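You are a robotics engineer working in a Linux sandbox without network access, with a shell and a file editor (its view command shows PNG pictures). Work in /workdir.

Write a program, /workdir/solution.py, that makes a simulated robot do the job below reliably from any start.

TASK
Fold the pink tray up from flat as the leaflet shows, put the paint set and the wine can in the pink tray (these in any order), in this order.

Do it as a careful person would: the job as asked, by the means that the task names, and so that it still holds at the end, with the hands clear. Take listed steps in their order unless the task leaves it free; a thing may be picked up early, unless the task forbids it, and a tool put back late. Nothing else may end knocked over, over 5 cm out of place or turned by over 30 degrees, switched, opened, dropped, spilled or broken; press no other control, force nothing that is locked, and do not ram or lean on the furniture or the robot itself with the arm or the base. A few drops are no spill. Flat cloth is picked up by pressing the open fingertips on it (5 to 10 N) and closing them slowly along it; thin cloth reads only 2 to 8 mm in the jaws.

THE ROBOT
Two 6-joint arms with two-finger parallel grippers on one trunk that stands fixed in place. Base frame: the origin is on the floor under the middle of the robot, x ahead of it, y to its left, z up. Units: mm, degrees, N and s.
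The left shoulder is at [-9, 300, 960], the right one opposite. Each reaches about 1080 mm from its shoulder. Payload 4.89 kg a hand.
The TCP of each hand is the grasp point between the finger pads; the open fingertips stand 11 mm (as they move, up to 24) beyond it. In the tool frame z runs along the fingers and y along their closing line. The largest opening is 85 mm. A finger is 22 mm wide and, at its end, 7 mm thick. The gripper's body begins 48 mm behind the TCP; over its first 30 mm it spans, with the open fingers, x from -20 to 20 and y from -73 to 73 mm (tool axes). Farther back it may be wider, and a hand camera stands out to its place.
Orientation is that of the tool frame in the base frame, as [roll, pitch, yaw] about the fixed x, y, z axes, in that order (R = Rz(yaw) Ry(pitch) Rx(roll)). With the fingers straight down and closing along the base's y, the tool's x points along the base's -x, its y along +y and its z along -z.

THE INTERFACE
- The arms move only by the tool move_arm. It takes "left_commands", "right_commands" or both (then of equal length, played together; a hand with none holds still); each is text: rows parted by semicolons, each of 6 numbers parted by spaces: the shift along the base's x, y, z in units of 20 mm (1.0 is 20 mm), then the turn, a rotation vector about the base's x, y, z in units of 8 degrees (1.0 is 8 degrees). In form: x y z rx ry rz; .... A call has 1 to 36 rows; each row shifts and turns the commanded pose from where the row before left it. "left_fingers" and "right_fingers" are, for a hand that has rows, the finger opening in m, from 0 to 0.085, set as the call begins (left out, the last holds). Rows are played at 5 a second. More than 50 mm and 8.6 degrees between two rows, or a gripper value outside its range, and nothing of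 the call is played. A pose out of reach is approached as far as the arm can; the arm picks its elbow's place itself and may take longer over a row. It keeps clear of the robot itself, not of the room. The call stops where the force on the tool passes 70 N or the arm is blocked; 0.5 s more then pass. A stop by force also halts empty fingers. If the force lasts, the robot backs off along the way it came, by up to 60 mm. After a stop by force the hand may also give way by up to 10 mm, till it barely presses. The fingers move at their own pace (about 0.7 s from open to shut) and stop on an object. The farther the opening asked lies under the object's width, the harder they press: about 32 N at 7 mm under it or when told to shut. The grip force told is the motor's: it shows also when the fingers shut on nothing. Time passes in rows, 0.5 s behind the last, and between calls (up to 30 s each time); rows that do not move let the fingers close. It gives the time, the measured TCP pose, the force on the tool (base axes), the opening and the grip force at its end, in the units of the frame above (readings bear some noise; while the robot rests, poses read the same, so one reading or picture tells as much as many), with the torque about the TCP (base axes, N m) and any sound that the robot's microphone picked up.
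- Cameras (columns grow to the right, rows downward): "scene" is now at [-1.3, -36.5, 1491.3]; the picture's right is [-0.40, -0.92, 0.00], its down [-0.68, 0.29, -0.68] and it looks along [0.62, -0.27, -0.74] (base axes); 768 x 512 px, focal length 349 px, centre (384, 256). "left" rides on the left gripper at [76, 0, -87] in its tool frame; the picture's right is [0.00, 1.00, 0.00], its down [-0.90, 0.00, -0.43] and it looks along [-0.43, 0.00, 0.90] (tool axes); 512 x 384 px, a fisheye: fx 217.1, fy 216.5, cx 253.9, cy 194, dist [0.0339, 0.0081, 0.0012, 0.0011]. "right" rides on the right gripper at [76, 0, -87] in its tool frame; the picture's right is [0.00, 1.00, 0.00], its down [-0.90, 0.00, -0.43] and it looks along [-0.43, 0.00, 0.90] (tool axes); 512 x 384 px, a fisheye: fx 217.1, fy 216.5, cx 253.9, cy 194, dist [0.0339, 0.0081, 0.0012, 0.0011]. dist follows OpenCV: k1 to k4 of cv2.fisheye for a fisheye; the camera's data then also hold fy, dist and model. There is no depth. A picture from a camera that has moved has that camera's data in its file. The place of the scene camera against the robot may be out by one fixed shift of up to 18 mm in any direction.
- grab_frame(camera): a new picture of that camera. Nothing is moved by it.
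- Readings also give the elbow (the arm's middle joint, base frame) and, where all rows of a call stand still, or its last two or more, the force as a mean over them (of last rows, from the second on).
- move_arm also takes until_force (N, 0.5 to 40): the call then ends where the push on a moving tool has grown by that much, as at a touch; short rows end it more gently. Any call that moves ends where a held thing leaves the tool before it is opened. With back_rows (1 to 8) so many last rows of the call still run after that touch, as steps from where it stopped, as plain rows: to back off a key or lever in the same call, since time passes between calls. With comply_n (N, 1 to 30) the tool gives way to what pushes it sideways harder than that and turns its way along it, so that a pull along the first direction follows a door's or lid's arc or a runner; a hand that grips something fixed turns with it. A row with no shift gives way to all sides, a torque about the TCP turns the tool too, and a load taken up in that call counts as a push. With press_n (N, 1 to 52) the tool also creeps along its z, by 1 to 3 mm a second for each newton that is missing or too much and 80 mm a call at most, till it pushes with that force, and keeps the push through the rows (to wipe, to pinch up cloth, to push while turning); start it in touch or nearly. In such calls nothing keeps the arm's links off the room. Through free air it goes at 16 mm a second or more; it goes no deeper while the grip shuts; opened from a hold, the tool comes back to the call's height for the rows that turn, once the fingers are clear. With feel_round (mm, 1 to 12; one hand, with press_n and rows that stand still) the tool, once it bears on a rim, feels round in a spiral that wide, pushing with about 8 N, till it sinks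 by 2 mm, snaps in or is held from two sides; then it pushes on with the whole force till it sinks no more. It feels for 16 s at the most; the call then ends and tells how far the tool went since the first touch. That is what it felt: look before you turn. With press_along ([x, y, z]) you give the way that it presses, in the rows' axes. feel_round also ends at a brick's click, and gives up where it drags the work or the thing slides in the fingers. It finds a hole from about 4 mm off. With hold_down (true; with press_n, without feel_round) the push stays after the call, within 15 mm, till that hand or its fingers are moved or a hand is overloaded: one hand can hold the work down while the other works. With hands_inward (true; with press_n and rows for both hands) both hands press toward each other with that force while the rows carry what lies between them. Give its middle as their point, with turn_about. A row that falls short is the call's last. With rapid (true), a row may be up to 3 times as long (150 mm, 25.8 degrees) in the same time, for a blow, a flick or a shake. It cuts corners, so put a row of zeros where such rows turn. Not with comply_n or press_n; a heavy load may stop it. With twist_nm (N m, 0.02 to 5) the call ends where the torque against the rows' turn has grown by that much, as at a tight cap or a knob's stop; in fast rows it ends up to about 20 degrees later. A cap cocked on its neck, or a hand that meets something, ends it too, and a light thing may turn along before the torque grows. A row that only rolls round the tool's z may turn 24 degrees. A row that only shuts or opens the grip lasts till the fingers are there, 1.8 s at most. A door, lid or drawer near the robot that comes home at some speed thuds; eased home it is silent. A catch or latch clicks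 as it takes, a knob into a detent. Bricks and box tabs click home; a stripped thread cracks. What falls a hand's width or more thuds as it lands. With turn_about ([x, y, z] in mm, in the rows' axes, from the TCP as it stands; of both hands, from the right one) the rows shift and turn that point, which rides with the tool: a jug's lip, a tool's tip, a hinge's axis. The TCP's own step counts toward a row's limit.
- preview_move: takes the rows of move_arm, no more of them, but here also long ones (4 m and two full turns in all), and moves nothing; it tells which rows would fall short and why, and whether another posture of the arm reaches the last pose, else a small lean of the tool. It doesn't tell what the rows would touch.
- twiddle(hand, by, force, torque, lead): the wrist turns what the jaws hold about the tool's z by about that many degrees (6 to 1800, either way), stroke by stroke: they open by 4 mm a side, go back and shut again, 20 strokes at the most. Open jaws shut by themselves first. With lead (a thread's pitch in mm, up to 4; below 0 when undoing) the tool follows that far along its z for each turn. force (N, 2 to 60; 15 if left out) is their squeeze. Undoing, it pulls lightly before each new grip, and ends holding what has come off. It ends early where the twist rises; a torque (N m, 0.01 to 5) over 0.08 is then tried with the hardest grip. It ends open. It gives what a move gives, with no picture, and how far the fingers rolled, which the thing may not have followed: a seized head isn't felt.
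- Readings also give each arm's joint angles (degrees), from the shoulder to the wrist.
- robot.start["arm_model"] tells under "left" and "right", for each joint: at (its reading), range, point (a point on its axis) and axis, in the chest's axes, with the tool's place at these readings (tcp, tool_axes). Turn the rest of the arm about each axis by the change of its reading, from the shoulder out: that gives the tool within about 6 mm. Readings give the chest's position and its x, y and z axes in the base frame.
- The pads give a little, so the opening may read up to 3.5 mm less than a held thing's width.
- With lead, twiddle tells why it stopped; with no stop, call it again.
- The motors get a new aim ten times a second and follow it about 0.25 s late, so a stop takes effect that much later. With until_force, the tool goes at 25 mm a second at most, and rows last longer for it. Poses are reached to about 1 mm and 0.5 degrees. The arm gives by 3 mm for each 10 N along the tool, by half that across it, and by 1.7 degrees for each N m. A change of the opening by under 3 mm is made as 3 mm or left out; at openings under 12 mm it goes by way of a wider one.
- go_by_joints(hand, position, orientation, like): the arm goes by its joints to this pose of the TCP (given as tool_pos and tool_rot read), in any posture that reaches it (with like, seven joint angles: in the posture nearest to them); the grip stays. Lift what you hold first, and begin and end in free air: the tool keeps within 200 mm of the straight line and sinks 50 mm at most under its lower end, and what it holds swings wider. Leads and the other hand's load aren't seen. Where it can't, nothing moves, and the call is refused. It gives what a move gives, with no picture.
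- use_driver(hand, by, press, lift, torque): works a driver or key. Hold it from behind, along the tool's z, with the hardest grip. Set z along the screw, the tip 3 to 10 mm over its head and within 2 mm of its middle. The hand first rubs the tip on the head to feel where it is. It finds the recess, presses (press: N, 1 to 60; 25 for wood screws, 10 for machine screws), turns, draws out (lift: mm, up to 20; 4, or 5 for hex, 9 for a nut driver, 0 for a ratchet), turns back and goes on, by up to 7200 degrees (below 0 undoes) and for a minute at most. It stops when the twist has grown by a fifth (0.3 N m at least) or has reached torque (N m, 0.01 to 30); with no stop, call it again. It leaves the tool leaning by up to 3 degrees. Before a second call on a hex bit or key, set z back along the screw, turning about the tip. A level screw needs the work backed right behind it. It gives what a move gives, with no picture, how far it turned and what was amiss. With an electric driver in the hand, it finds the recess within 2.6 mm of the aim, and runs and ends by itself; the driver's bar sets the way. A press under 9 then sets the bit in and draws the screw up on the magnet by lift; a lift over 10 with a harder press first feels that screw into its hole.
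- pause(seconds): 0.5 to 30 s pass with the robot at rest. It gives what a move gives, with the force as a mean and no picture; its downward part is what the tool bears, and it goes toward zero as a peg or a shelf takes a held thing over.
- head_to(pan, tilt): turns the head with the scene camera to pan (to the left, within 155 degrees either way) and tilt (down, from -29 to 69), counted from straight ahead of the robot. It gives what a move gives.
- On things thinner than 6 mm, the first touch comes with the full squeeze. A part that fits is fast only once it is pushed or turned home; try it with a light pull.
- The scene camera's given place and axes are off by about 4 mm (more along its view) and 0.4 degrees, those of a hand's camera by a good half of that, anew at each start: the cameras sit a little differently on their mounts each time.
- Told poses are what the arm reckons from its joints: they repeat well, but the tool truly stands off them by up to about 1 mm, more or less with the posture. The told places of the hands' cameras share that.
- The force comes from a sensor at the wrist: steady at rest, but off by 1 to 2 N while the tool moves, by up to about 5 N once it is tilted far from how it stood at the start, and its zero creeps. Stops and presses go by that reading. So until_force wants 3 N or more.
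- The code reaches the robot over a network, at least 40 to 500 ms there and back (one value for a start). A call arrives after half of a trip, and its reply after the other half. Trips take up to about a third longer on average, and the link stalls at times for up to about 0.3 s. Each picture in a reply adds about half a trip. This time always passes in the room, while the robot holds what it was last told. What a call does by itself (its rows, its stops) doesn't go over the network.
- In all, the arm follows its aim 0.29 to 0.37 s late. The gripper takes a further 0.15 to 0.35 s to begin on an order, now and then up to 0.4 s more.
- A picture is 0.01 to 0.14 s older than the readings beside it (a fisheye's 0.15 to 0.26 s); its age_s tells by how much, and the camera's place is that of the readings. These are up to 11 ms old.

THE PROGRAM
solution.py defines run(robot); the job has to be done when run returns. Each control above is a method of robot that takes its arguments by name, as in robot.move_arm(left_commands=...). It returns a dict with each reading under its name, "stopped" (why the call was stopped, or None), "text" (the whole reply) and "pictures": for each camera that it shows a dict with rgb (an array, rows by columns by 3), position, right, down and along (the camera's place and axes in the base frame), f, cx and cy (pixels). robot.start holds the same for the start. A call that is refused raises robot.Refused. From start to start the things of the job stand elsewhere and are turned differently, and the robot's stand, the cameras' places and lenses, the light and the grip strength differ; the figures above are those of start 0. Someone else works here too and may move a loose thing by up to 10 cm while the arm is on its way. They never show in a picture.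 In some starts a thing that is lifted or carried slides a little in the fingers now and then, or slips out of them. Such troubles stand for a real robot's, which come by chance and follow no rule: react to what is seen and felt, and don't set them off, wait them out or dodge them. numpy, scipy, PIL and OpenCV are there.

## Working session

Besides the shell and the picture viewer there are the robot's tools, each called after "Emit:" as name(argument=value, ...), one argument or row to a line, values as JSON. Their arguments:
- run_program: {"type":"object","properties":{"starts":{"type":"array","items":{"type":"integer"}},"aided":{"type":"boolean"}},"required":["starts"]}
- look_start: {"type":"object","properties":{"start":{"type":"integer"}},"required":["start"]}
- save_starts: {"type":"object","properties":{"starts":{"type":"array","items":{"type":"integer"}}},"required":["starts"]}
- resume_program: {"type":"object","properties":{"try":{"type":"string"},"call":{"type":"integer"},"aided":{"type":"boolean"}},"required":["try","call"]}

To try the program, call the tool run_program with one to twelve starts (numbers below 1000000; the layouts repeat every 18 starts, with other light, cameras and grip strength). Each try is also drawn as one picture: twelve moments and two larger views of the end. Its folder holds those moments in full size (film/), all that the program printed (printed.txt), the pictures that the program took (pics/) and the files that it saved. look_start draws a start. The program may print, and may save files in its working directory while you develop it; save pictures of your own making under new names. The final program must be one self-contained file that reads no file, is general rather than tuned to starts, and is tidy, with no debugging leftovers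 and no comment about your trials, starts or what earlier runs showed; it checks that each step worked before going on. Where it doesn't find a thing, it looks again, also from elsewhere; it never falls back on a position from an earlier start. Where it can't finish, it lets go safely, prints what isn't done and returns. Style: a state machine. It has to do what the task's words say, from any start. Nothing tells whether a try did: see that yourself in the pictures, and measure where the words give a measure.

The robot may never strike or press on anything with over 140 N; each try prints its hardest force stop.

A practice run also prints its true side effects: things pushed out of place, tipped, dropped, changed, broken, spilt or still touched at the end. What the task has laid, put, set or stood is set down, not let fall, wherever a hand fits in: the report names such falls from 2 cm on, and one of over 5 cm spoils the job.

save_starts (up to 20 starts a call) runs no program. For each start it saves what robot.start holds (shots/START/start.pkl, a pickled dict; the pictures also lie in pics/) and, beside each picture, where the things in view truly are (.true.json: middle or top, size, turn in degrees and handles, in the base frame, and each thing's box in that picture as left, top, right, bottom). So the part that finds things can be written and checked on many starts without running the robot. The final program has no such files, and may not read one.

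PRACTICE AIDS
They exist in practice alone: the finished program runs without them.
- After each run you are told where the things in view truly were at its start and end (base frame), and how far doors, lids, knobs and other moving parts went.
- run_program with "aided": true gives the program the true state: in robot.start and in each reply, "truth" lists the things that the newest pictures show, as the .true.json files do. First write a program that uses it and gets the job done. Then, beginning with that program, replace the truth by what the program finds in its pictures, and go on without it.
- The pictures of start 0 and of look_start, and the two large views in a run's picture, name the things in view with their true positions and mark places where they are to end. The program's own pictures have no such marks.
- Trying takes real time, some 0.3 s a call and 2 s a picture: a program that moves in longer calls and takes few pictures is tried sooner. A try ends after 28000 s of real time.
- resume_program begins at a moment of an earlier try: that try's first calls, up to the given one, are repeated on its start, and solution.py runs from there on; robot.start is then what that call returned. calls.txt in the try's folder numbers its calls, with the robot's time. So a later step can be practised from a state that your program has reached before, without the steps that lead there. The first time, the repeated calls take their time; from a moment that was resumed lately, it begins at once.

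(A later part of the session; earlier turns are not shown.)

```bash
cd /workdir; cat src/f_job*
```

```text
# ---------------------------------------------------------------------------------- the job

class State(enum.Enum):
    SURVEY = "find the blank and the table's edge"
    SLIDE = "slide the blank to the table's edge"
    WALLS = "fold up the long walls"
    EARS = "fold in the ears"
    END_WALLS = "fold over the end walls and click their tabs home"
    SET_BACK = "set the tray back on the table"
    PAINT_SET = "put the paint set in the tray"
    WINE_CAN = "put the wine can in the tray"
    CHECK = "check the loaded tray"
    DONE = "nothing"


MOST_VISITS = 12            # to any one state
MOST_DRAGS = 4
MOST_STRETCH = 860.0        # that the left arm can make up for by leaning its hand
DRAG_SHARE = 0.6            # of the fingers' way that a dragged blank follows
WALL_UP, EAR_IN = 82.0, 55.0    # least angles at which these creases count as folded
WALL_SLANT, END_SLANT = 29.0, 15.0      # at most, of a crease against the table's edge
INSET = 62.0                # of the tray's middle from the table's edge, for folding
SLIDING_RADIUS = 140.0      # the mean arm of the friction under the flat blank
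SPRUNG_END = (50.0, 58.0, 33.0)     # the creases of an end wall that has not latched
PAINT_BERTH = 32.0          # from the tray's middle toward the table's edge
LOW_CARRY, HIGH_CARRY = 9.0, 76.0       # the height of a load over the table, and over the wall
CAN_GRIP = 73.0             # the height at which the can is held


class Job:
    """The state machine. Each state looks, does one thing and names the state to follow."""

    def __init__(self, robot):
        self.link = Link(robot)
        self.left, self.right = Arm(self.link, "left"), Arm(self.link, "right")
        self.scene_mount = np.zeros(6)
        self.top_view = None
        self.looked_at_call = None
        self.tray = self.edge = self.leaflet = self.paint_set = self.can = None
        self.obstacles = None
        self.drags = 0
        self.in_doubt = []                      # creases worked on since the last look
        self.folds = collections.Counter()      # how often each crease has been worked on
        self.latched = set()
        self.can_berth = None                   # where the can was put, in the tray's axes

    def run(self):
        handlers = {State.SURVEY: self.survey, State.SLIDE: self.slide, State.WALLS: self.walls,
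                    State.EARS: self.ears, State.END_WALLS: self.end_walls,
                    State.SET_BACK: self.set_back, State.PAINT_SET: self.load_paint_set,
                    State.WINE_CAN: self.load_can, State.CHECK: self.check}
        state, visits = State.SURVEY, collections.Counter()
        while state is not State.DONE and visits[state] < MOST_VISITS:
            visits[state] += 1
            try:
                state = handlers[state]()
            except Trouble as trouble:
                print(f"While trying to {state.value}: {trouble}.")
                self.clear_hands()
        self.clear_hands()
        states = list(State)
        undone = [step.value for step in states[states.index(state):-1]]
        print("Not done: " + "; ".join(undone) + "." if undone else "The tray is folded and loaded.")

    # ------------------------------------------------------------------ keeping the hands clear

    @property
    def table(self):
        return self.tray.middle[2]

    @property
    def outward(self):
        return -self.edge.left

    def park_left(self):
        arm = self.left
        place = arm.base + [420, -90, 130]
        if norm(arm.position - place) > 30:
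            arm.fly(arm.rise_to(place[2] - 40) + [(place, pointing(-Z, Y))])

    def stand_by(self):
        """The right hand waits beside the table, where it still sees the tray."""
        place = self.tray.middle + 200 * self.outward + 170 * Z
        self.right.fly(self.right.rise_to(self.table + 130) + [(place, pointing(-Z, -self.edge.along))], OPEN)

    def clear_hands(self):
        """Set down what is carried, let go and withdraw both hands."""
        for arm in (self.right, self.left):
            steps = [self.park_left if arm is self.left else self.stand_by]
            if self.edge is None:
                steps = []
            elif arm.position[2] < self.table + 110 or arm.carrying:
                steps.insert(0, lambda arm=arm: self.let_go(arm))
            for step in steps:
                try:
                    step()
                except Trouble as trouble:
                    print(f"While withdrawing: {trouble}.")

    def let_go(self, arm):
        if arm.carrying and arm.gap > 20:
            arm.probe(np.r_[arm.position[:2], self.table + 24], 4)
        arm.carrying = False
        if arm.gap > 1:
            arm.grip(min(OPEN, arm.gap + 24))
        arm.move([(arm.position - 70 * arm.rotation[:, 2], None)])

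    # ------------------------------------------------------------------ looking

    def scene_view(self):
        return self.link.view("scene", self.scene_mount)

    def view_from_above(self, arm, point, height, camera_side):
        """A picture with the hand's camera over a point and the TCP at a height above it."""
        place = arm.within_reach(point + height * Z - (CAMERA_OUT - 20) * camera_side)
        arm.fly(arm.rise_to(self.table + 125) + [(place, pointing(-Z, camera_side))], OPEN)
        return arm.view()

    def loose_creases(self):
        """The creases whose angles the silhouette has to tell."""
        walls = [side for side in SIDES if self.folds[WALL[side]]]
        ends = [end for end in SIDES if end not in self.latched]
        return ([WALL[side] for side in walls] + [EAR[end, side] for end in ends for side in walls]
                + [crease for end in ends if self.folds[END[end][0]] for crease in END[end]])

    def read_tray(self, view):
        """The tray as this view shows it, or None if the model does not fit."""
        loose = self.loose_creases()
        tray, match = fit_tray([view], scan_creases(view, self.tray, self.in_doubt), PLACE + loose)
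        if match < 0.75:
            score, tray = search_tray(view, self.tray, 180, range(-45, 46, 5))
            tray, match = fit_tray([view], tray, PLACE)
            tray, match = fit_tray([view], scan_creases(view, tray, loose), PLACE + loose)
        return tray if match > 0.65 else None

    def look(self):
        """Measure the tray from above; where that fails, from higher up and with the head."""
        if self.looked_at_call == self.link.calls:
            return self.tray
        self.park_left()
        for height in (170, 170, 250, 170):
            before = self.tray
            side = self.right.easiest(before.middle, -Z, before.v)[:, 0]
            self.top_view = self.view_from_above(self.right, before.middle, height, side)
            tray = self.read_tray(self.top_view)
            if tray is not None:
                self.tray, self.in_doubt = tray, []
                if height == 170 and norm(tray.middle - before.middle) < 40:
                    self.looked_at_call = self.link.calls
                    return tray
            elif height > 170:
                self.stand_by()
                self.tray = self.read_tray(self.scene_view()) or before
        raise Trouble("the tray is not to be seen")

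    def spot_things(self, views, reach):
        """Note where the paint set and the can now are, as far as these views show them."""
        for view in views:
            near = self.paint_set[0] if self.paint_set else self.tray.middle
            found = find_paint_set(view, near, reach if self.paint_set else 650)
            if found:
                self.paint_set = found
                break
        for view in views:
            near = self.can if self.can is not None else self.tray.middle
            found = find_can(view, near, reach if self.can is not None else 550)
            if found is not None and self.edge.offset(found) > 0:
                self.can = found
                break
        self.map_obstacles()

    def feel_table(self):
        """The table's height, by a touch on the middle of the blank."""
        arm = self.right
        touch, _ = fingertips_on(self.tray.point(0, 0, MID_CARD), Z, arm.aim[1])
        arm.fly([(touch + 22 * Z, None)], SHUT)
        if not arm.probe(touch - 22 * Z, 4, speed=15):
            raise Trouble("the fingers found no table")
        return self.table + arm.position[2] - touch[2]

    def survey(self):
        """Find the blank, true up the cameras on it, and find what lies round it."""
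        self.park_left()
        scene = self.scene_view()
        self.tray = find_blank(scene)
        for pan in (-20, 10, -45):
            if self.tray is None:
                self.right.fly([(self.right.base + [380, -150, 130], pointing(-Z, -X))])
                self.link.call("head_to", pan=pan, tilt=50)
                self.tray = find_blank(self.scene_view())
        if self.tray is None:
            raise Trouble("the blank is not to be seen")

        views = []
        for camera_side in (Y, -X, -Y):
            views.append(self.view_from_above(self.right, self.tray.middle, 220, camera_side))
            _, guess = search_tray(views[-1], self.tray, 150, range(-30, 31, 5))
            self.tray, _ = fit_tray(views[-1:], guess, PLACE + [Z_AT])
        self.tray = self.tray.changed(Z_AT, self.feel_table())
        self.tray, match = fit_tray(views, self.tray, PLACE, self.right.mount)
        if match < 0.75:
            self.right.mount[:] = 0
            raise Trouble("the pictures of the blank do not agree")

        aside = self.tray.middle + [-120, -330, 240]
        self.right.fly(self.right.rise_to(self.table + 170) + [(aside, pointing(-Z, -X))], OPEN)
        scene = self.scene_view()
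        fit_tray([scene], self.tray, [], self.scene_mount)
        self.edge = find_table_edge([scene, views[0]], self.tray.middle)
        if self.edge is None:
            raise Trouble("the table's edge is not to be seen")
        self.leaflet = find_leaflet([scene, views[2]], self.tray.middle, self.edge)
        self.spot_things([scene] + views, 150)
        return State.SLIDE

    # ------------------------------------------------------------------ moving the tray

    def map_obstacles(self):
        """Note the points on the table that the tray should keep away from."""
        points = [np.zeros((1, 3))]
        if self.leaflet:
            points.append(self.leaflet.at(np.linspace(-215, 215, 44)[:, None], 0))
        if self.can is not None:
            points.append([self.can + (CAN_RADIUS + 12) * level(a) for a in range(0, 360, 15)])
        if self.paint_set:
            points.append(paint_set_outline(*self.paint_set))
        self.obstacles = np.vstack(points)[:, :2]

    def clearance(self, places, outline=None):
        """The least gap between the obstacles and the tray at these places; below 0 if they meet.

        An outline in the tray's axes stands for something else that moves with the tray.
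        """
        if outline is None:
            outline = (np.vstack(places[0].outlines()) - places[0].middle) @ np.c_[places[0].u, places[0].v]
        hull = cv2.convexHull(np.float32(outline))[:, 0]
        sides = np.roll(hull, -1, 0) - hull
        normals = np.c_[sides[:, 1], -sides[:, 0]] / np.linalg.norm(sides, axis=1, keepdims=True)
        limits = (normals * hull).sum(1)
        return min((((self.obstacles - place.middle[:2]) @ np.c_[place.u, place.v][:2]) @ normals.T
                    - limits).max(1).min() for place in places)

    def left_stretch(self, middle):
        """How far the left arm would have to stretch to hold the tray down at this place."""
        return self.left.stretch(middle + 50 * self.edge.left + 40 * Z)

    def awkwardness(self, middle):
        """A cost for folding at this place: the left hand should not have to lean far."""
        stretch = self.left_stretch(middle)
        return (0.6 * abs(self.edge.offset(middle) - INSET)
                + 0.15 * max(0, stretch - 790) + 3 * max(0, stretch - MOST_STRETCH + 30))

    def station(self):
        """The place at the edge with room for the tray to turn round."""
        here = (self.tray.middle - self.edge.point) @ self.edge.along

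        def cost(middle):
            room = np.linalg.norm(self.obstacles - middle[:2], axis=1).min() - BLANK_RADIUS
            return self.awkwardness(middle) - min(room, 20) + 0.03 * norm(middle - self.tray.middle)

        best = min((self.edge.at(here + shift, inset) for shift in range(-160, 161, 5)
                    for inset in (46, 50, 54, 58, 62, 66)), key=cost)
        return np.r_[best[:2], self.table]

    def overhangs(self, direction, slant):
        """Whether the flap in this direction points over the table's edge, within a slant."""
        middle = self.tray.middle
        return (direction @ self.outward > cos(slant) and 30 < self.edge.offset(middle) < 76
                and self.left_stretch(middle) < MOST_STRETCH)

    def plan_push(self, tray):
        """The best push from a place to the edge: its cost, the blank's way and the spot to push.

        Pushed beside its middle, the blank turns as it goes.
        """
        side = np.sign(tray.v @ self.edge.left)
        plans = []
        for contact in range(-100, 101, 20):
            bend = math.degrees(-side * contact / SLIDING_RADIUS ** 2)
            places = [tray]
            while len(places) < 12 and (left := self.edge.offset(places[-1].middle) - INSET) > 2:
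                step, last = min(25, left), places[-1]
                chord = turned(bend * step / 2 * Z) @ last.v * -side * step
                places.append(last.moved(last.middle + chord, bend * step))
            spot = np.array([contact, side * (BASE_V + WALL_HEIGHT + 11)])
            hand = spot + [[-73, 0], [73, 0], [-73, side * 22], [73, side * 22]]
            slant = abs(wrap(places[-1].state[YAW] - self.edge.direction, 180))
            cost = (self.awkwardness(places[-1].middle) + 0.4 * slant + 4 * max(0, slant - 17)
                    + 0.04 * abs(contact) + 3 * max(0, self.right.stretch(tray.point(*spot, 100)) - 795)
                    + max(0, 30 - self.clearance(places[1:] or places))
                    + 3 * max(0, 12 - self.clearance(places, hand)))
            plans.append((cost, places, tray.direction(*spot, 0)))
        return min(plans, key=lambda plan: plan[0])

    def best_start(self):
        """The shift that takes the blank to the best place to be pushed from; it may be none."""
        tray = self.tray
        room = min(self.clearance([tray]), 20)

        def cost(shift):
            places = [tray.moved(tray.middle + share * shift) for share in (0.5, 1)]
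            drag = 12 + 0.08 * norm(shift) + 3 * max(0, room - self.clearance(places))
            return self.plan_push(places[-1])[0] + (drag if shift.any() else 0)

        return min((along * self.edge.along + left * self.edge.left
                    for along in range(-100, 101, 25) for left in range(-50, 51, 25)), key=cost)

    def slide_fingers(self, start, way, force):
        """Set the open fingertips down at a pose and slide them through others, pressing lightly."""
        arm = self.right
        position, rotation = start
        position = np.r_[position[:2], self.table + tip_length(OPEN)]
        arm.fly([(position + 100 * Z, rotation), (position + 10 * Z, rotation)], OPEN)
        if not arm.probe(position - 12 * Z, 4, speed=15):
            raise Trouble("the fingers found no table")
        way = [(np.r_[place[:2], arm.aim[0][2]], orientation) for place, orientation in way]
        arm.move(way, speed=60, press_n=force)
        arm.move([(arm.position - 3 * arm.rotation[:, 0] + 12 * Z, None)])

    def slide(self):
        """Push the blank by its far long edge till a wall overhangs the table.

        Where that would take it too near to something, first drag it aside by its base.
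        """
        tray = self.look()
        if any(self.overhangs(side * tray.v, WALL_SLANT) for side in SIDES):
            return State.WALLS
        shift = self.best_start() if self.drags < MOST_DRAGS else np.zeros(3)
        if shift.any():
            self.drags += 1
            self.tray = tray.moved(tray.middle + shift)
            rotation = pointing(-Z, self.outward)
            slip = shift * (1 / DRAG_SHARE - 1) / 2
            self.slide_fingers((tray.middle - slip, rotation), [(self.tray.middle + slip, rotation)], 6)
            return State.SLIDE
        _, places, spot = self.plan_push(tray)
        behind = tray.v * np.sign(tray.v @ spot)
        rotation = pointing(-Z, -behind)
        turns = [turned((place.state[YAW] - tray.state[YAW]) * Z) for place in places]
        self.tray = places[-1]
        self.slide_fingers((tray.middle + spot + 7 * behind, rotation),
                           [(place.middle + turn @ spot, turn @ rotation) for place, turn in zip(places, turns)], 3)
        return State.SLIDE

    def carry_tray(self, goal, turns):
        """Take a standing long wall and slide the tray to a goal, by the best of these turns.

        A turn that is too long for the wrist is made in part.
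        """
        arm, tray = self.right, self.tray
        plans = []
        for side, facing, whole, part in itertools.product(SIDES, SIDES, turns, (1, 0.5)):
            if tray.state[WALL[side]] < 60:
                continue
            turn, grip = whole * part, tray.direction(0, side * (BASE_V + 1), 48)
            places = [tray] + [tray.moved(goal, turn * share)
                               for share in np.linspace(0, 1, int(abs(turn) / 8) + 2)]
            way = []
            for place in places:
                spin = turned((place.state[YAW] - tray.state[YAW]) * Z)
                way.append((place.middle + spin @ grip, spin @ pointing(-Z, facing * tray.u)))
            roll = np.abs(np.unwrap([arm.twist(*pose) for pose in way], period=360)).max()
            stretch = max(arm.stretch(position + 70 * Z) for position, _ in way[::4])
            cost = (0.02 * roll + 20 * max(0, roll - 166) + 5 * max(0, stretch - 800) + 100 * (1 - part)
                    + 0.05 * abs(whole) - min(self.clearance(places), 20))
            plans.append((cost, way, places[-1]))
        if not plans:
            raise Trouble("no wall stands to take the tray by")
        _, way, end = min(plans, key=lambda plan: plan[0])

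        position, rotation = way[0]
        arm.fly([(position + 90 * Z, rotation), (position + 34 * Z, rotation)], 40)
        if arm.probe(position, 5):
            raise Trouble("the fingers met the tray")
        arm.grip(SHUT)
        if not 0.6 < arm.gap < 6:
            raise Trouble("the fingers do not hold the wall")
        self.tray = end
        arm.move(way[1:])
        arm.grip(40)

    def present(self, direction):
        """Turn the tray at the station so that this direction of it points over the edge."""
        self.spot_things([self.top_view, self.scene_view()], 150)
        turn = wrap(bearing(self.outward) - bearing(direction))
        self.carry_tray(self.station(), [turn, turn - math.copysign(360, turn)] if abs(turn) > 150 else [turn])

    def set_back(self):
        """Slide the finished tray in until all of it stands on the table."""
        tray = self.look()
        inset = self.edge.offset(tray.middle)
        needed = BASE_U * abs(tray.u @ self.outward) + BASE_V * abs(tray.v @ self.outward) + 25
        if inset > needed - 15:
            return State.PAINT_SET
        self.carry_tray(tray.middle + (needed - inset) * self.edge.left, [0])
        return State.SET_BACK

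    # ------------------------------------------------------------------ folding

    def hold_down(self, point):
        """Press the base on the table with the left hand, and make sure it lay as last seen."""
        arm = self.left
        self.stand_by()
        away = level(bearing(point - arm.base))
        tilt = next((t for t in range(0, 36, 3) if arm.stretch(point + 90 * Z, tilted(away, t)) < 802), 36)
        rotation = pointing(tilted(away, tilt), self.edge.left)
        position, _ = fingertips_on(point + MID_CARD * Z, Z, rotation)
        above = arm.within_reach(position + 50 * self.edge.left + 280 * Z, rotation[:, 2])
        arm.fly([(above, rotation), (position + 75 * Z, rotation)], SHUT)
        first_view = None if arm.mount.any() else arm.view()
        arm.move([(position + 25 * Z, None)])
        if not arm.probe(position - 8 * Z, 4) or arm.position[2] > position[2] + 6:
            raise Trouble("the left hand did not find the tray's base")
        arm.move([arm.aim] * 4, press_n=25, hold_down=True, press_along=[0, 0, -1])
        seen, match = fit_tray([self.right.view()], self.tray, PLACE)
        if match < 0.5 or norm(seen.middle - self.tray.middle) > 6 or norm(seen.u - self.tray.u) > sin(3):
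            raise Trouble("the tray has moved")
        if first_view:
            fit_tray([first_view], self.tray, [], arm.mount)

    def release(self):
        self.right.fly(self.right.rise_to(self.table + 130))
        self.park_left()

    def worked_on(self, creases, angles):
        """Note what these creases should now read; the next look has the last word."""
        self.tray = self.tray.changed(creases, angles)
        self.folds.update(creases)
        self.in_doubt += creases

    def raise_flap(self, out, hinge, top, dwell):
        """Get the shut fingertips under an overhanging flap and swing it up round its crease."""
        arm, middle = self.right, self.tray.middle
        rotation = arm.easiest(middle + hinge * out, tilted(-out, 45), left_of(out))

        def tips(beyond, z):
            return middle + (hinge + beyond) * out + z * Z - tip_length(SHUT) * rotation[:, 2], rotation

        def arc(first, last):
            return [fingertips_on(middle + (hinge + 38 * cos(a)) * out + (MID_CARD + 38 * sin(a)) * Z,
                                  sin(a) * out - cos(a) * Z, rotation)
                    for a in np.linspace(first, last, int(abs(last - first) / 11) + 2)]

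        arm.fly([tips(118, 80), tips(103, -30)], SHUT)
        arm.move([tips(46, -32)] + arc(0, top), speed=70)
        self.link.wait(dwell)
        arm.move(arc(top, 0.53 * top) + [tips(60, 60), tips(80, 100)], speed=120)

    def walls(self):
        """Fold each long wall well past upright, since the card springs back."""
        tray = self.look()
        todo = [side for side in SIDES if tray.state[WALL[side]] < WALL_UP - 2 * self.folds[WALL[side]] + 2]
        if not todo:
            return State.EARS
        side = max(todo, key=lambda side: side * tray.v @ self.outward)
        if not self.overhangs(side * tray.v, WALL_SLANT):
            if max(tray.state[WALL[side]] for side in SIDES) < 60:
                return State.SLIDE
            self.present(side * tray.v)
            return State.WALLS
        self.hold_down(tray.point(0, -side * 18, 0))
        top = min(158 + 5 * self.folds[WALL[side]], 168)
        self.worked_on([WALL[side]] + [EAR[end, side] for end in SIDES], [86, -12, -12])
        self.raise_flap(side * tray.v, BASE_V, top, 3.5)
        self.release()
        return State.WALLS

    def fold_ear(self, end, side):
        """Sweep the upright shut fingers round the ear's crease, from outside to well inside."""
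        arm, tray = self.right, self.tray
        rotation = pointing(-Z, end * tray.u)
        hinge = tray.point(end * WALL_U, side * (BASE_V + 1.5), 10)

        def arc(first, last):
            return [fingertips_on(hinge + 38 * tray.direction(end * cos(a), -side * sin(a), 0),
                                  tray.direction(end * sin(a), side * cos(a), 0), rotation)
                    for a in np.linspace(first, last, int(abs(last - first) / 14) + 2)]

        sweep = arc(min(tray.state[EAR[end, side]], 0) - 28, 139)
        arm.fly([(sweep[0][0] + 80 * Z, rotation), (sweep[0][0] + 48 * Z, rotation)], SHUT)
        if arm.probe(sweep[0][0], 5):
            raise Trouble("the fingers came down on an ear")
        self.worked_on([EAR[end, side]], [85])
        arm.move(sweep[1:], speed=70)
        self.link.wait(3.5)
        back = arc(139, 62)
        arm.move(back + [(back[-1][0] + 70 * Z, None)], speed=120)

    def ears(self):
        tray = self.look()
        todo = [ear for ear, crease in EAR.items() if tray.state[crease] < EAR_IN]
        if not todo:
            return State.END_WALLS
        end = max((end for end, _ in todo), key=lambda end: end * tray.u @ self.outward)
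        if not self.overhangs(end * tray.u, END_SLANT):
            self.present(end * tray.u)
            return State.EARS
        self.hold_down(tray.point(-end * 52, 0, 0))
        for side in SIDES:
            if (end, side) in todo:
                self.fold_ear(end, side)
        self.release()
        return State.EARS

    def fork(self, out, reach, z, slope, gap):
        """The pose with the inner finger's tip at a reach and a height, the fingers at a slope."""
        up = cos(slope) * out + sin(slope) * Z
        across = sin(slope) * out - cos(slope) * Z
        tip = self.tray.middle + reach * out + z * Z
        camera_side = self.right.easiest(self.tray.middle, -Z, left_of(out))[:, 0]
        return tip + gap / 2 * across + tip_length(gap) * up, pointing(-up, camera_side)

    def crease_end(self, out):
        """Take the end flap between the fingers like a fork and bend it at the end wall's top."""
        arm = self.right

        def fork(reach, z, slope):
            return self.fork(out, reach, z, slope, 20)

        arm.fly([fork(205, 90, 45), fork(205, -8, 45)], OPEN)
        arm.move([fork(152, -8, 45), fork(152, 6, 45)], speed=90)
        arm.grip(20)
        arm.move([fork(152, 6, slope) for slope in np.linspace(52.5, 105, 8)])
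        self.link.wait(2)
        arm.move([fork(152, 8, slope) for slope in np.linspace(98, 70, 5)], gap=45)
        arm.fly([fork(175, 70, 70)])

    def roll_end(self, out):
        """Roll the flap over the ears with one finger, and pinch the doubled wall together."""
        arm = self.right

        def fork(reach, z, gap=40):
            return self.fork(out, reach, z, 90, gap)

        arm.fly([fork(168, 75)], 40)
        arm.move([fork(*spot) for spot in ((142, 76), (115, 77), (97, 69), (86, 57))], speed=40)
        arm.move([fork(*spot) for spot in ((78, 47), (81, 36), (86, 25))], speed=25)
        self.link.wait(1.5)
        arm.move([fork(92, 14)], speed=25)
        for reach, z, gap in ((95, 15, 26), (99, 15, 18), (102, 16, 12.5)):
            arm.move([fork(reach, z, gap)], speed=10, gap=gap)
        arm.grip(SHUT)
        arm.grip(25)
        arm.move([(arm.aim[0] + 55 * Z, None)])

    def press_tabs(self, out):
        """Press on the top of the doubled wall until both of its tabs have clicked."""
        arm = self.right
        self.right.grip(SHUT)
        for across, force in ((0, 6), (-38, 10), (38, 10)):
            top, rotation = self.fork(out, 108, 54, 90, SHUT)
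            top = top + across * left_of(out)
            arm.move([(top + 10 * Z, rotation)])
            met = arm.probe(top - 6 * Z, force, speed=10)
            arm.move([(top + 12 * Z, rotation)])
            if self.link.clicks >= 2 or not met:
                break

    def end_walls(self):
        tray = self.look()
        todo = [end for end in SIDES if end not in self.latched]
        if not todo:
            return State.SET_BACK
        if any(tray.state[EAR[end, side]] < EAR_IN for end in todo for side in SIDES):
            return State.EARS
        end = max(todo, key=lambda end: end * tray.u @ self.outward)
        out = end * tray.u
        if not self.overhangs(out, END_SLANT):
            self.present(out)
            return State.END_WALLS
        self.hold_down(tray.middle - 52 * out)
        self.link.clicks = 0
        fresh = not self.folds[END[end][0]]
        self.worked_on(END[end], SPRUNG_END)
        if fresh:
            self.crease_end(out)
            self.raise_flap(out, BASE_U, 89, 2)
        self.roll_end(out)
        self.press_tabs(out)
        if self.link.clicks >= 2:
            self.latched.add(end)
            self.tray = self.tray.changed(END[end] + [EAR[end, side] for side in SIDES], 90)
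            self.in_doubt = []
        self.release()
        return State.END_WALLS

    # ------------------------------------------------------------------ loading
```

```bash
cd /workdir; cat src/g_load*; cat dev/wrap.py dev/build.py
```

```text
    def outside_tray(self, point):
        """How far a point lies outside the tray's base; below 0 within it."""
        offset = point - self.tray.middle
        return max(abs(offset @ self.tray.u) - BASE_U, abs(offset @ self.tray.v) - BASE_V)

    def on_floor(self, u, v):
        return self.tray.point(u, v, 2 * MID_CARD)

    def free_berth(self):
        """The spot on the tray's floor that is farthest from its walls and from the paint set."""
        taken = paint_set_outline(*self.paint_set)

        def room(spot):
            point = self.on_floor(*spot)
            return min(-self.outside_tray(point) - 5, np.linalg.norm((taken - point)[:, :2], axis=1).min())

        return max(itertools.product(range(-75, 76, 5), sorted(range(-40, 41, 5), key=abs)), key=room)

    def leaflet_points(self):
        return leaflet_face(self.leaflet) if self.leaflet else np.zeros((0, 3))

    def make_way_for(self, arm):
        if arm is self.left:
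            self.stand_by()
        else:
            self.park_left()

    def take(self, arm, width):
        arm.grip(width - 12)
        if abs(arm.gap - width) > 8:
            arm.grip(OPEN)
            raise Trouble("the fingers did not close on it")
        arm.carrying = True

    def set_down(self, arm, position):
        """Lower what is held until it stands, near this position of the TCP."""
        if not arm.probe(position - 14 * Z, 3.5, speed=12):
            raise Trouble("nothing took the weight of the load")
        arm.carrying = False

    def put_in_tray(self, arm, foot, radius, berth, turn):
        """Carry what is held low over the table, then over the wall, and set it down.

        If it meets something on the way down, it goes back to the table beside the tray.
        """
        position, rotation = arm.aim
        final = turned(turn * Z) @ rotation
        goal = berth + turned(turn * Z) @ (position - foot)
        shares = np.linspace(0, 1, 25)[:, None]
        straight = foot + shares * (berth - foot)
        bow = 4 * shares * (1 - shares) * left_of(unit(berth - foot))
        hazards = self.leaflet_points()[::20, :2] if self.leaflet else np.zeros((1, 2))

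        def cost(depth):
            room = np.linalg.norm((straight + depth * bow)[3:-3, None, :2] - hazards, axis=2).min()
            return 0.3 * abs(depth) - min(room, radius + 60)

        track = straight + min(range(-60, 61, 20), key=cost) * bow
        low = [foot] + [point for point in track[1:] if self.outside_tray(point) > radius + 45][::-4][::-1]
        low = [point + position - foot for point in low]
        beside = (np.r_[low[-1][:2], goal[2] + HIGH_CARRY], rotation)
        above = (goal + HIGH_CARRY * Z, final)
        arm.move([(point + LOW_CARRY * Z, None) for point in low] + [beside, above], speed=130)
        if arm.probe(goal + 26 * Z, 5):
            arm.move([above, beside, (low[-1] + 26 * Z, None)], speed=80)
            self.set_down(arm, low[-1])
            raise Trouble("its place in the tray is not free")
        self.set_down(arm, goal)

    def locate_paint_set(self):
        """Bring a hand over the paint set, looking until two pictures in a row agree."""
        if self.paint_set is None:
            self.search_table()
        if self.paint_set is None:
            raise Trouble("the paint set is not to be seen")
        for height in (150, 105, 105, 105):
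            foot, direction = self.paint_set
            arm = self.left if foot[1] > 150 else self.right
            self.make_way_for(arm)
            rotation = arm.easiest(foot, -Z, level(direction))
            arm.fly(arm.rise_to(self.table + height) + [(foot + height * Z, rotation)], OPEN)
            self.paint_set = find_paint_set(arm.view(), np.r_[foot[:2], self.table], 130)
            if self.paint_set is None:
                raise Trouble("the paint set is no longer there")
            if height < 150 and norm(self.paint_set[0] - foot) < 8:
                return arm
        raise Trouble("the paint set does not stay in one place")

    def paint_set_is_in(self):
        found = find_paint_set(self.top_view, self.tray.middle, 90)
        if found and self.outside_tray(found[0]) < -15:
            self.paint_set = found
            return True
        return False

    def load_paint_set(self):
        tray = self.look()
        if self.paint_set_is_in():
            return State.WINE_CAN
        arm = self.locate_paint_set()
        foot, direction = self.paint_set
        rotation = arm.easiest(foot, -Z, level(direction))
        arm.fly([(foot + 62 * Z, rotation)])
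        if arm.probe(foot + 29 * Z, 5):
            raise Trouble("the fingers came down on the paint set")
        self.take(arm, PAINT_SIZE[1])
        berth = self.on_floor(math.copysign(PAINT_BERTH, tray.u @ self.outward), 0)
        turn = wrap(bearing(arm.easiest(berth, -Z, tray.v)[:, 0]) - bearing(rotation[:, 0]))
        self.paint_set = None
        self.put_in_tray(arm, foot, PAINT_SIZE[0] / 2, berth, turn)
        self.paint_set = (berth, direction + turn)
        arm.grip(PAINT_SIZE[1] + 20)
        arm.move([(arm.aim[0] + 70 * Z, None)])
        return State.PAINT_SET

    def plan_can_grip(self):
        """The arm, the heading and tilt of its fingers, and the TCP's place from the can's foot.

        The can may stand at the very end of an arm's reach, where only the fingertips get to it,
        and the leaflet in the left arm's way.
        """
        face = self.leaflet_points()
        plans = []
        for arm, tilt, swing, short, higher in itertools.product(
                (self.right, self.left), range(10, 68, 3), range(-20, 51, 10), (0, 6, 12, 18, 23, 27), (0, 12)):
            ahead = level(bearing(self.can - arm.base) + swing)
            grip, axis = (CAN_GRIP + higher) * Z - short * ahead, tilted(ahead, tilt)
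            stretch = arm.stretch(self.can + grip, axis)
            if stretch < 815:
                cost = (tilt + 2 * short + higher + 0.2 * abs(swing) + max(0, stretch - 790)
                        + 4 * max(0, 40 - arm.room(self.can + grip, axis, face)) + 60 * (arm is self.left))
                plans.append((cost, arm, ahead, tilt, grip))
        if not plans:
            raise Trouble("the can is out of reach")
        return min(plans, key=lambda plan: plan[0])[1:]

    def locate_can(self):
        """Bring a hand before the can, looking until two pictures in a row agree."""
        if self.can is None:
            self.search_table()
        if self.can is None:
            raise Trouble("the can is not to be seen")
        for back, height in ((130, 190), (70, 125), (70, 125), (70, 125)):
            foot = self.can
            arm, ahead, tilt, grip = self.plan_can_grip()
            self.make_way_for(arm)
            rotation = pointing(tilted(ahead, tilt if back < 130 else max(tilt - 15, 25)), -ahead)
            place = arm.within_reach(foot - back * ahead + height * Z, rotation[:, 2])
            arm.fly(arm.rise_to(place[2]) + [(place, rotation)], OPEN)
            self.can = find_can(arm.view(), np.r_[foot[:2], self.table], 130)
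            if self.can is None:
                raise Trouble("the can is no longer there")
            if back < 130 and norm(self.can - foot) < 8:
                return arm, ahead, tilt, grip
        raise Trouble("the can does not stay in one place")

    def can_is_in(self):
        return bool(self.can_berth) and can_top_shows(self.top_view, self.on_floor(*self.can_berth))

    def load_can(self):
        """Put the can in the tray; if it is too far off for a full grip, draw it nearer first."""
        self.look()
        if self.can_is_in():
            return State.CHECK
        arm, ahead, tilt, grip = self.locate_can()
        foot = self.can
        position = foot + grip
        arm.move([(position - 45 * ahead + 15 * Z, None), (position, None)], speed=50)
        self.take(arm, 2 * CAN_RADIUS)
        self.can = None
        if arm is self.right and tilt <= 43 and norm(grip[:2]) < 7:
            spot = self.free_berth()
            berth = self.on_floor(*spot)
            self.put_in_tray(arm, foot, CAN_RADIUS, berth, wrap(bearing(berth - arm.base) - bearing(ahead)))
            self.can, self.can_berth = berth, spot
        else:
            draw = 85 * level(bearing(self.right.base - foot))
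            arm.move([(position + draw / 12 + 3 * Z, None), (position + draw + 3 * Z, None)], speed=40)
            self.set_down(arm, position + draw)
            self.can = foot + draw
        arm.grip(OPEN)
        back = arm.aim[0] - 55 * arm.aim[1][:, 2]
        arm.move([(back, None), (back + 50 * Z, None)])
        return State.WINE_CAN

    def search_table(self):
        """With both hands out of the way, look the table over anew."""
        self.park_left()
        self.stand_by()
        self.spot_things([self.scene_view(), self.right.view()], 650)

    def check(self):
        """With the hands clear, both things must still be in the tray."""
        self.look()
        if not self.paint_set_is_in():
            return State.PAINT_SET
        return State.DONE if self.can_is_in() else State.WINE_CAN


def run(robot):
    Job(robot).run()


# ================================================================ practice wrapper
import pickle as _pk, traceback as _tb, time as _time, base64 as _b64
_log = open("log.txt", "w")
def _L(*a): print(*a, file=_log, flush=True)
def _r(v, n=0): return np.round(np.asarray(v, float), n).tolist()
class _Proxy:
    def __init__(s, robot):
        s.r = robot; s.start = dict(robot.start); s.Refused = robot.Refused; s.truth = {}; s.n = 0; s.clock = 0; s.seen = {}
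        s.note(s.start)
    def note(s, rep):
        for t in rep.get('truth', []) or []:
            if t['name'] in ('paint set', 'wine can', 'leaflet') and t['name'] in s.truth and norm(np.subtract(t['centre'], s.truth[t['name']]['centre'])) > 2:
                _L('      TRUTH moved', t['name'], s.truth[t['name']]['centre'], '->', t['centre'], 'yaw', t['yaw'], 'tilt', t['tilt'])
            s.truth[t['name']] = t
    def __getattr__(s, name):
        f = getattr(s.r, name)
        def g(**k):
            s.n += 1
            try: rep = f(**k)
            except s.Refused as e:
                _L('   #%d' % s.n, name, 'REFUSED', e); raise
            s.clock = rep.get('clock', s.clock)
            who = [fr.name for fr in _tb.extract_stack()[:-1] if fr.name not in ('call', 'play', 'run', '<module>', 'w', 'g', '<lambda>')][-3:]
            h = 'left' if 'left_commands' in k or k.get('camera') == 'left' else 'right'
            rows = k.get(h + '_commands', '').count(';') + 1 if name == 'move_arm' else ''
            if h + '_tool_pos' in rep and name != 'grab_frame':
                _L('   #%d t%.0f' % (s.n, s.clock), '/'.join(who), h[0], rows, _r(rep[h + '_tool_pos'], 1), _r(rep[h + '_tool_rot']), 'F', _r(rep[h + '_ft_force']), 'g', rep[h + '_finger_gap'], 'j6 %.0f' % rep[h + '_joint angles'][6], rep.get('heard') or '', ('STOP ' + rep['stopped'][:150]) if rep.get('stopped') else '')
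            else: _L('   #%d t%.0f' % (s.n, s.clock), '/'.join(who), name, k.get('camera', ''))
            s.note(rep)
            return rep
        return g
_KEEP = ['scene_mount', 'tray', 'edge', 'leaflet', 'paint_set', 'can', 'in_doubt', 'folds', 'latched']
def _dump(job):
    d = {}
    for k, v in vars(job).items():
        if callable(v) or k in ('link', 'left', 'right', 'top_view', 'looked_at_call'): continue
        d[k] = ('Tray', v.state) if isinstance(v, Tray) else ('Line', v.point, v.direction) if isinstance(v, Line) else ('View',) if isinstance(v, View) else ('', v)
    d['_mount'] = job.right.mount
    d['_start'] = {k: job.link.robot.start[k] for k in ('arm_model', 'chest position')}
    return d
def _true_state(P, tray):
    T = P.truth
    if 'pink tray' not in T: return None
    t = T['pink tray']; st = np.zeros(16); st[:3] = t['centre']; st[3] = tray.state[3] + wrap(t['yaw'] - tray.state[3], 180)
    flip = -1 if abs(wrap(t['yaw'] - st[3])) > 90 else 1
    now = lambda n: T.get('pink tray ' + n, {}).get('now', np.nan)
    for sn, side in (('front', -1), ('back', 1)):
        st[WALL[side * flip]] = now(sn + ' wall')
        for en, end in (('left', -1), ('right', 1)): st[EAR[end * flip, side * flip]] = now(f'{en} {sn} ear')
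    for en, end in (('left', -1), ('right', 1)): st[END[end * flip]] = [now(f'{en} {p}') for p in ('outer wall', 'wall top', 'inner wall')]
    return st
def _patch(P):
    def wrap_state(name):
        f = getattr(Job, name)
        def w(self):
            _L('STATE', name, 'after call', P.n, 't%.0f' % P.clock)
            _pk.dump((name, _dump(self)), open('state_%03d.pkl' % P.n, 'wb'))
            if name in STOP_AT: return State.DONE
            try: return f(self)
            except Trouble as e:
                _L('TROUBLE', e); P.troubles = getattr(P.__dict__, 'x', 0) + P.__dict__.get('troubles', 0) + 1
                if P.troubles > MAX_TROUBLES: raise SystemExit
                raise
        setattr(Job, name, w)
    for n in ['survey', 'slide', 'walls', 'ears', 'end_walls', 'set_back', 'load_paint_set', 'load_can', 'check']: wrap_state(n)
    def after(name, report, owner=Job):
        f = getattr(owner, name) if owner else globals()[name]
        def w(*a, **k):
            t0 = _time.process_time(); out = f(*a, **k); report(out, _time.process_time() - t0, *a); return out
        setattr(owner, name, w) if owner else globals().__setitem__(name, w)
    def rep_tray(out, dt, self, *a):
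        if out is None: _L('  READ none'); return
        _L('  READ %.1fs' % dt, _r(out.state[:4], 1), [int(round(x)) for x in out.state[4:]])
        st = _true_state(P, out)
        if st is not None: _L('  TRUE     ', _r(st[:4], 1), [int(round(x)) if x == x else None for x in st[4:]])
    after('read_tray', rep_tray)
    after('fit_tray', lambda out, dt, *a: _L('      fit match %.2f' % out[1]), None)
    tr = lambda n: (P.truth[n]['centre'], P.truth[n]['yaw']) if n in P.truth else None
    after('find_can', lambda out, dt, *a: _L('  CAN %.1fs' % dt, None if out is None else _r(out), 'true', tr('wine can')), None)
    after('find_paint_set', lambda out, dt, *a: _L('  PAINT %.1fs' % dt, None if out is None else (_r(out[0]), out[1]), 'true', tr('paint set')), None)
    after('find_table_edge', lambda out, dt, *a: _L('  EDGE %.1fs' % dt, None if out is None else (_r(out.point), out.direction)), None)
    after('find_leaflet', lambda out, dt, *a: _L('  LEAFLET %.1fs' % dt, None if out is None else (_r(out.at(0, 96)), out.direction), 'true', tr('leaflet')), None)
    after('can_top_shows', lambda out, dt, *a: _L('  CANTOP', out), None)
    after('feel_table', lambda out, dt, *a: _L('  TABLE %.1f' % out))
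    after('station', lambda out, dt, self: _L('  STATION', _r(out), 'inset %.0f' % self.edge.offset(out)))
    after('best_start', lambda out, dt, self: _L('  SHIFT %.1fs' % dt, _r(out), 'PUSH', _r(self.plan_push(self.tray)[1][-1].state[:4]), 'cost %.0f' % self.plan_push(self.tray)[0]))
    after('plan_can_grip', lambda out, dt, self: _L('  CANGRIP %.1fs' % dt, out[0].name, round(bearing(out[1])), out[2], round(norm(out[3][:2])), out[3][2]))
def run(robot):
    P = _Proxy(robot)
    first = State.SURVEY
    if RESUME:
        name, d = _pk.loads(_b64.b64decode(RESUME[1])); P.n = RESUME[0]
        for k, v in d.pop('_start').items(): P.start.setdefault(k, v)
    _patch(P)
    job = Job(P)
    if RESUME:
        job.right.mount[:] = d.pop('_mount')
        for k, v in d.items():
            if v[0] != 'View': setattr(job, k, Tray(v[1]) if v[0] == 'Tray' else Line(v[1], v[2]) if v[0] == 'Line' else v[1])
        to = {'survey': State.SURVEY, 'slide': State.SLIDE, 'walls': State.WALLS, 'ears': State.EARS, 'end_walls': State.END_WALLS, 'set_back': State.SET_BACK, 'load_paint_set': State.PAINT_SET, 'load_can': State.WINE_CAN, 'check': State.CHECK}[name]
        job.survey = lambda: to
    try: HOOK(job, P)
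    except SystemExit: _L('ABORTED')
    except Exception: _L(_tb.format_exc()); print(_tb.format_exc()[-600:])
    _L('END t%.0f' % P.clock)
def HOOK(job, P): job.run()
import sys, glob, base64, argparse
p=argparse.ArgumentParser()
p.add_argument('--pure',action='store_true'); p.add_argument('--stop',default=''); p.add_argument('--resume',nargs=2); p.add_argument('--troubles',type=int,default=4); p.add_argument('--hook')
a=p.parse_args()
src=''.join(open(f).read() for f in sorted(glob.glob('/workdir/src/*.py')))
open('/workdir/dev/sol.py','w').write(src)
if not a.pure:
    res=None
    if a.resume: res=(int(a.resume[1]),base64.b64encode(open('/workdir/runs/%s/state_%03d.pkl'%(a.resume[0],int(a.resume[1])),'rb').read()).decode())
    src+=open('/workdir/dev/wrap.py').read()+f"STOP_AT={a.stop.split(',')!r}\nRESUME={res!r}\nMAX_TROUBLES={a.troubles}\n"
    if a.hook: src+=open(a.hook).read()
compile(src,'solution.py','exec')
open('/workdir/solution.py','w').write(src)
```

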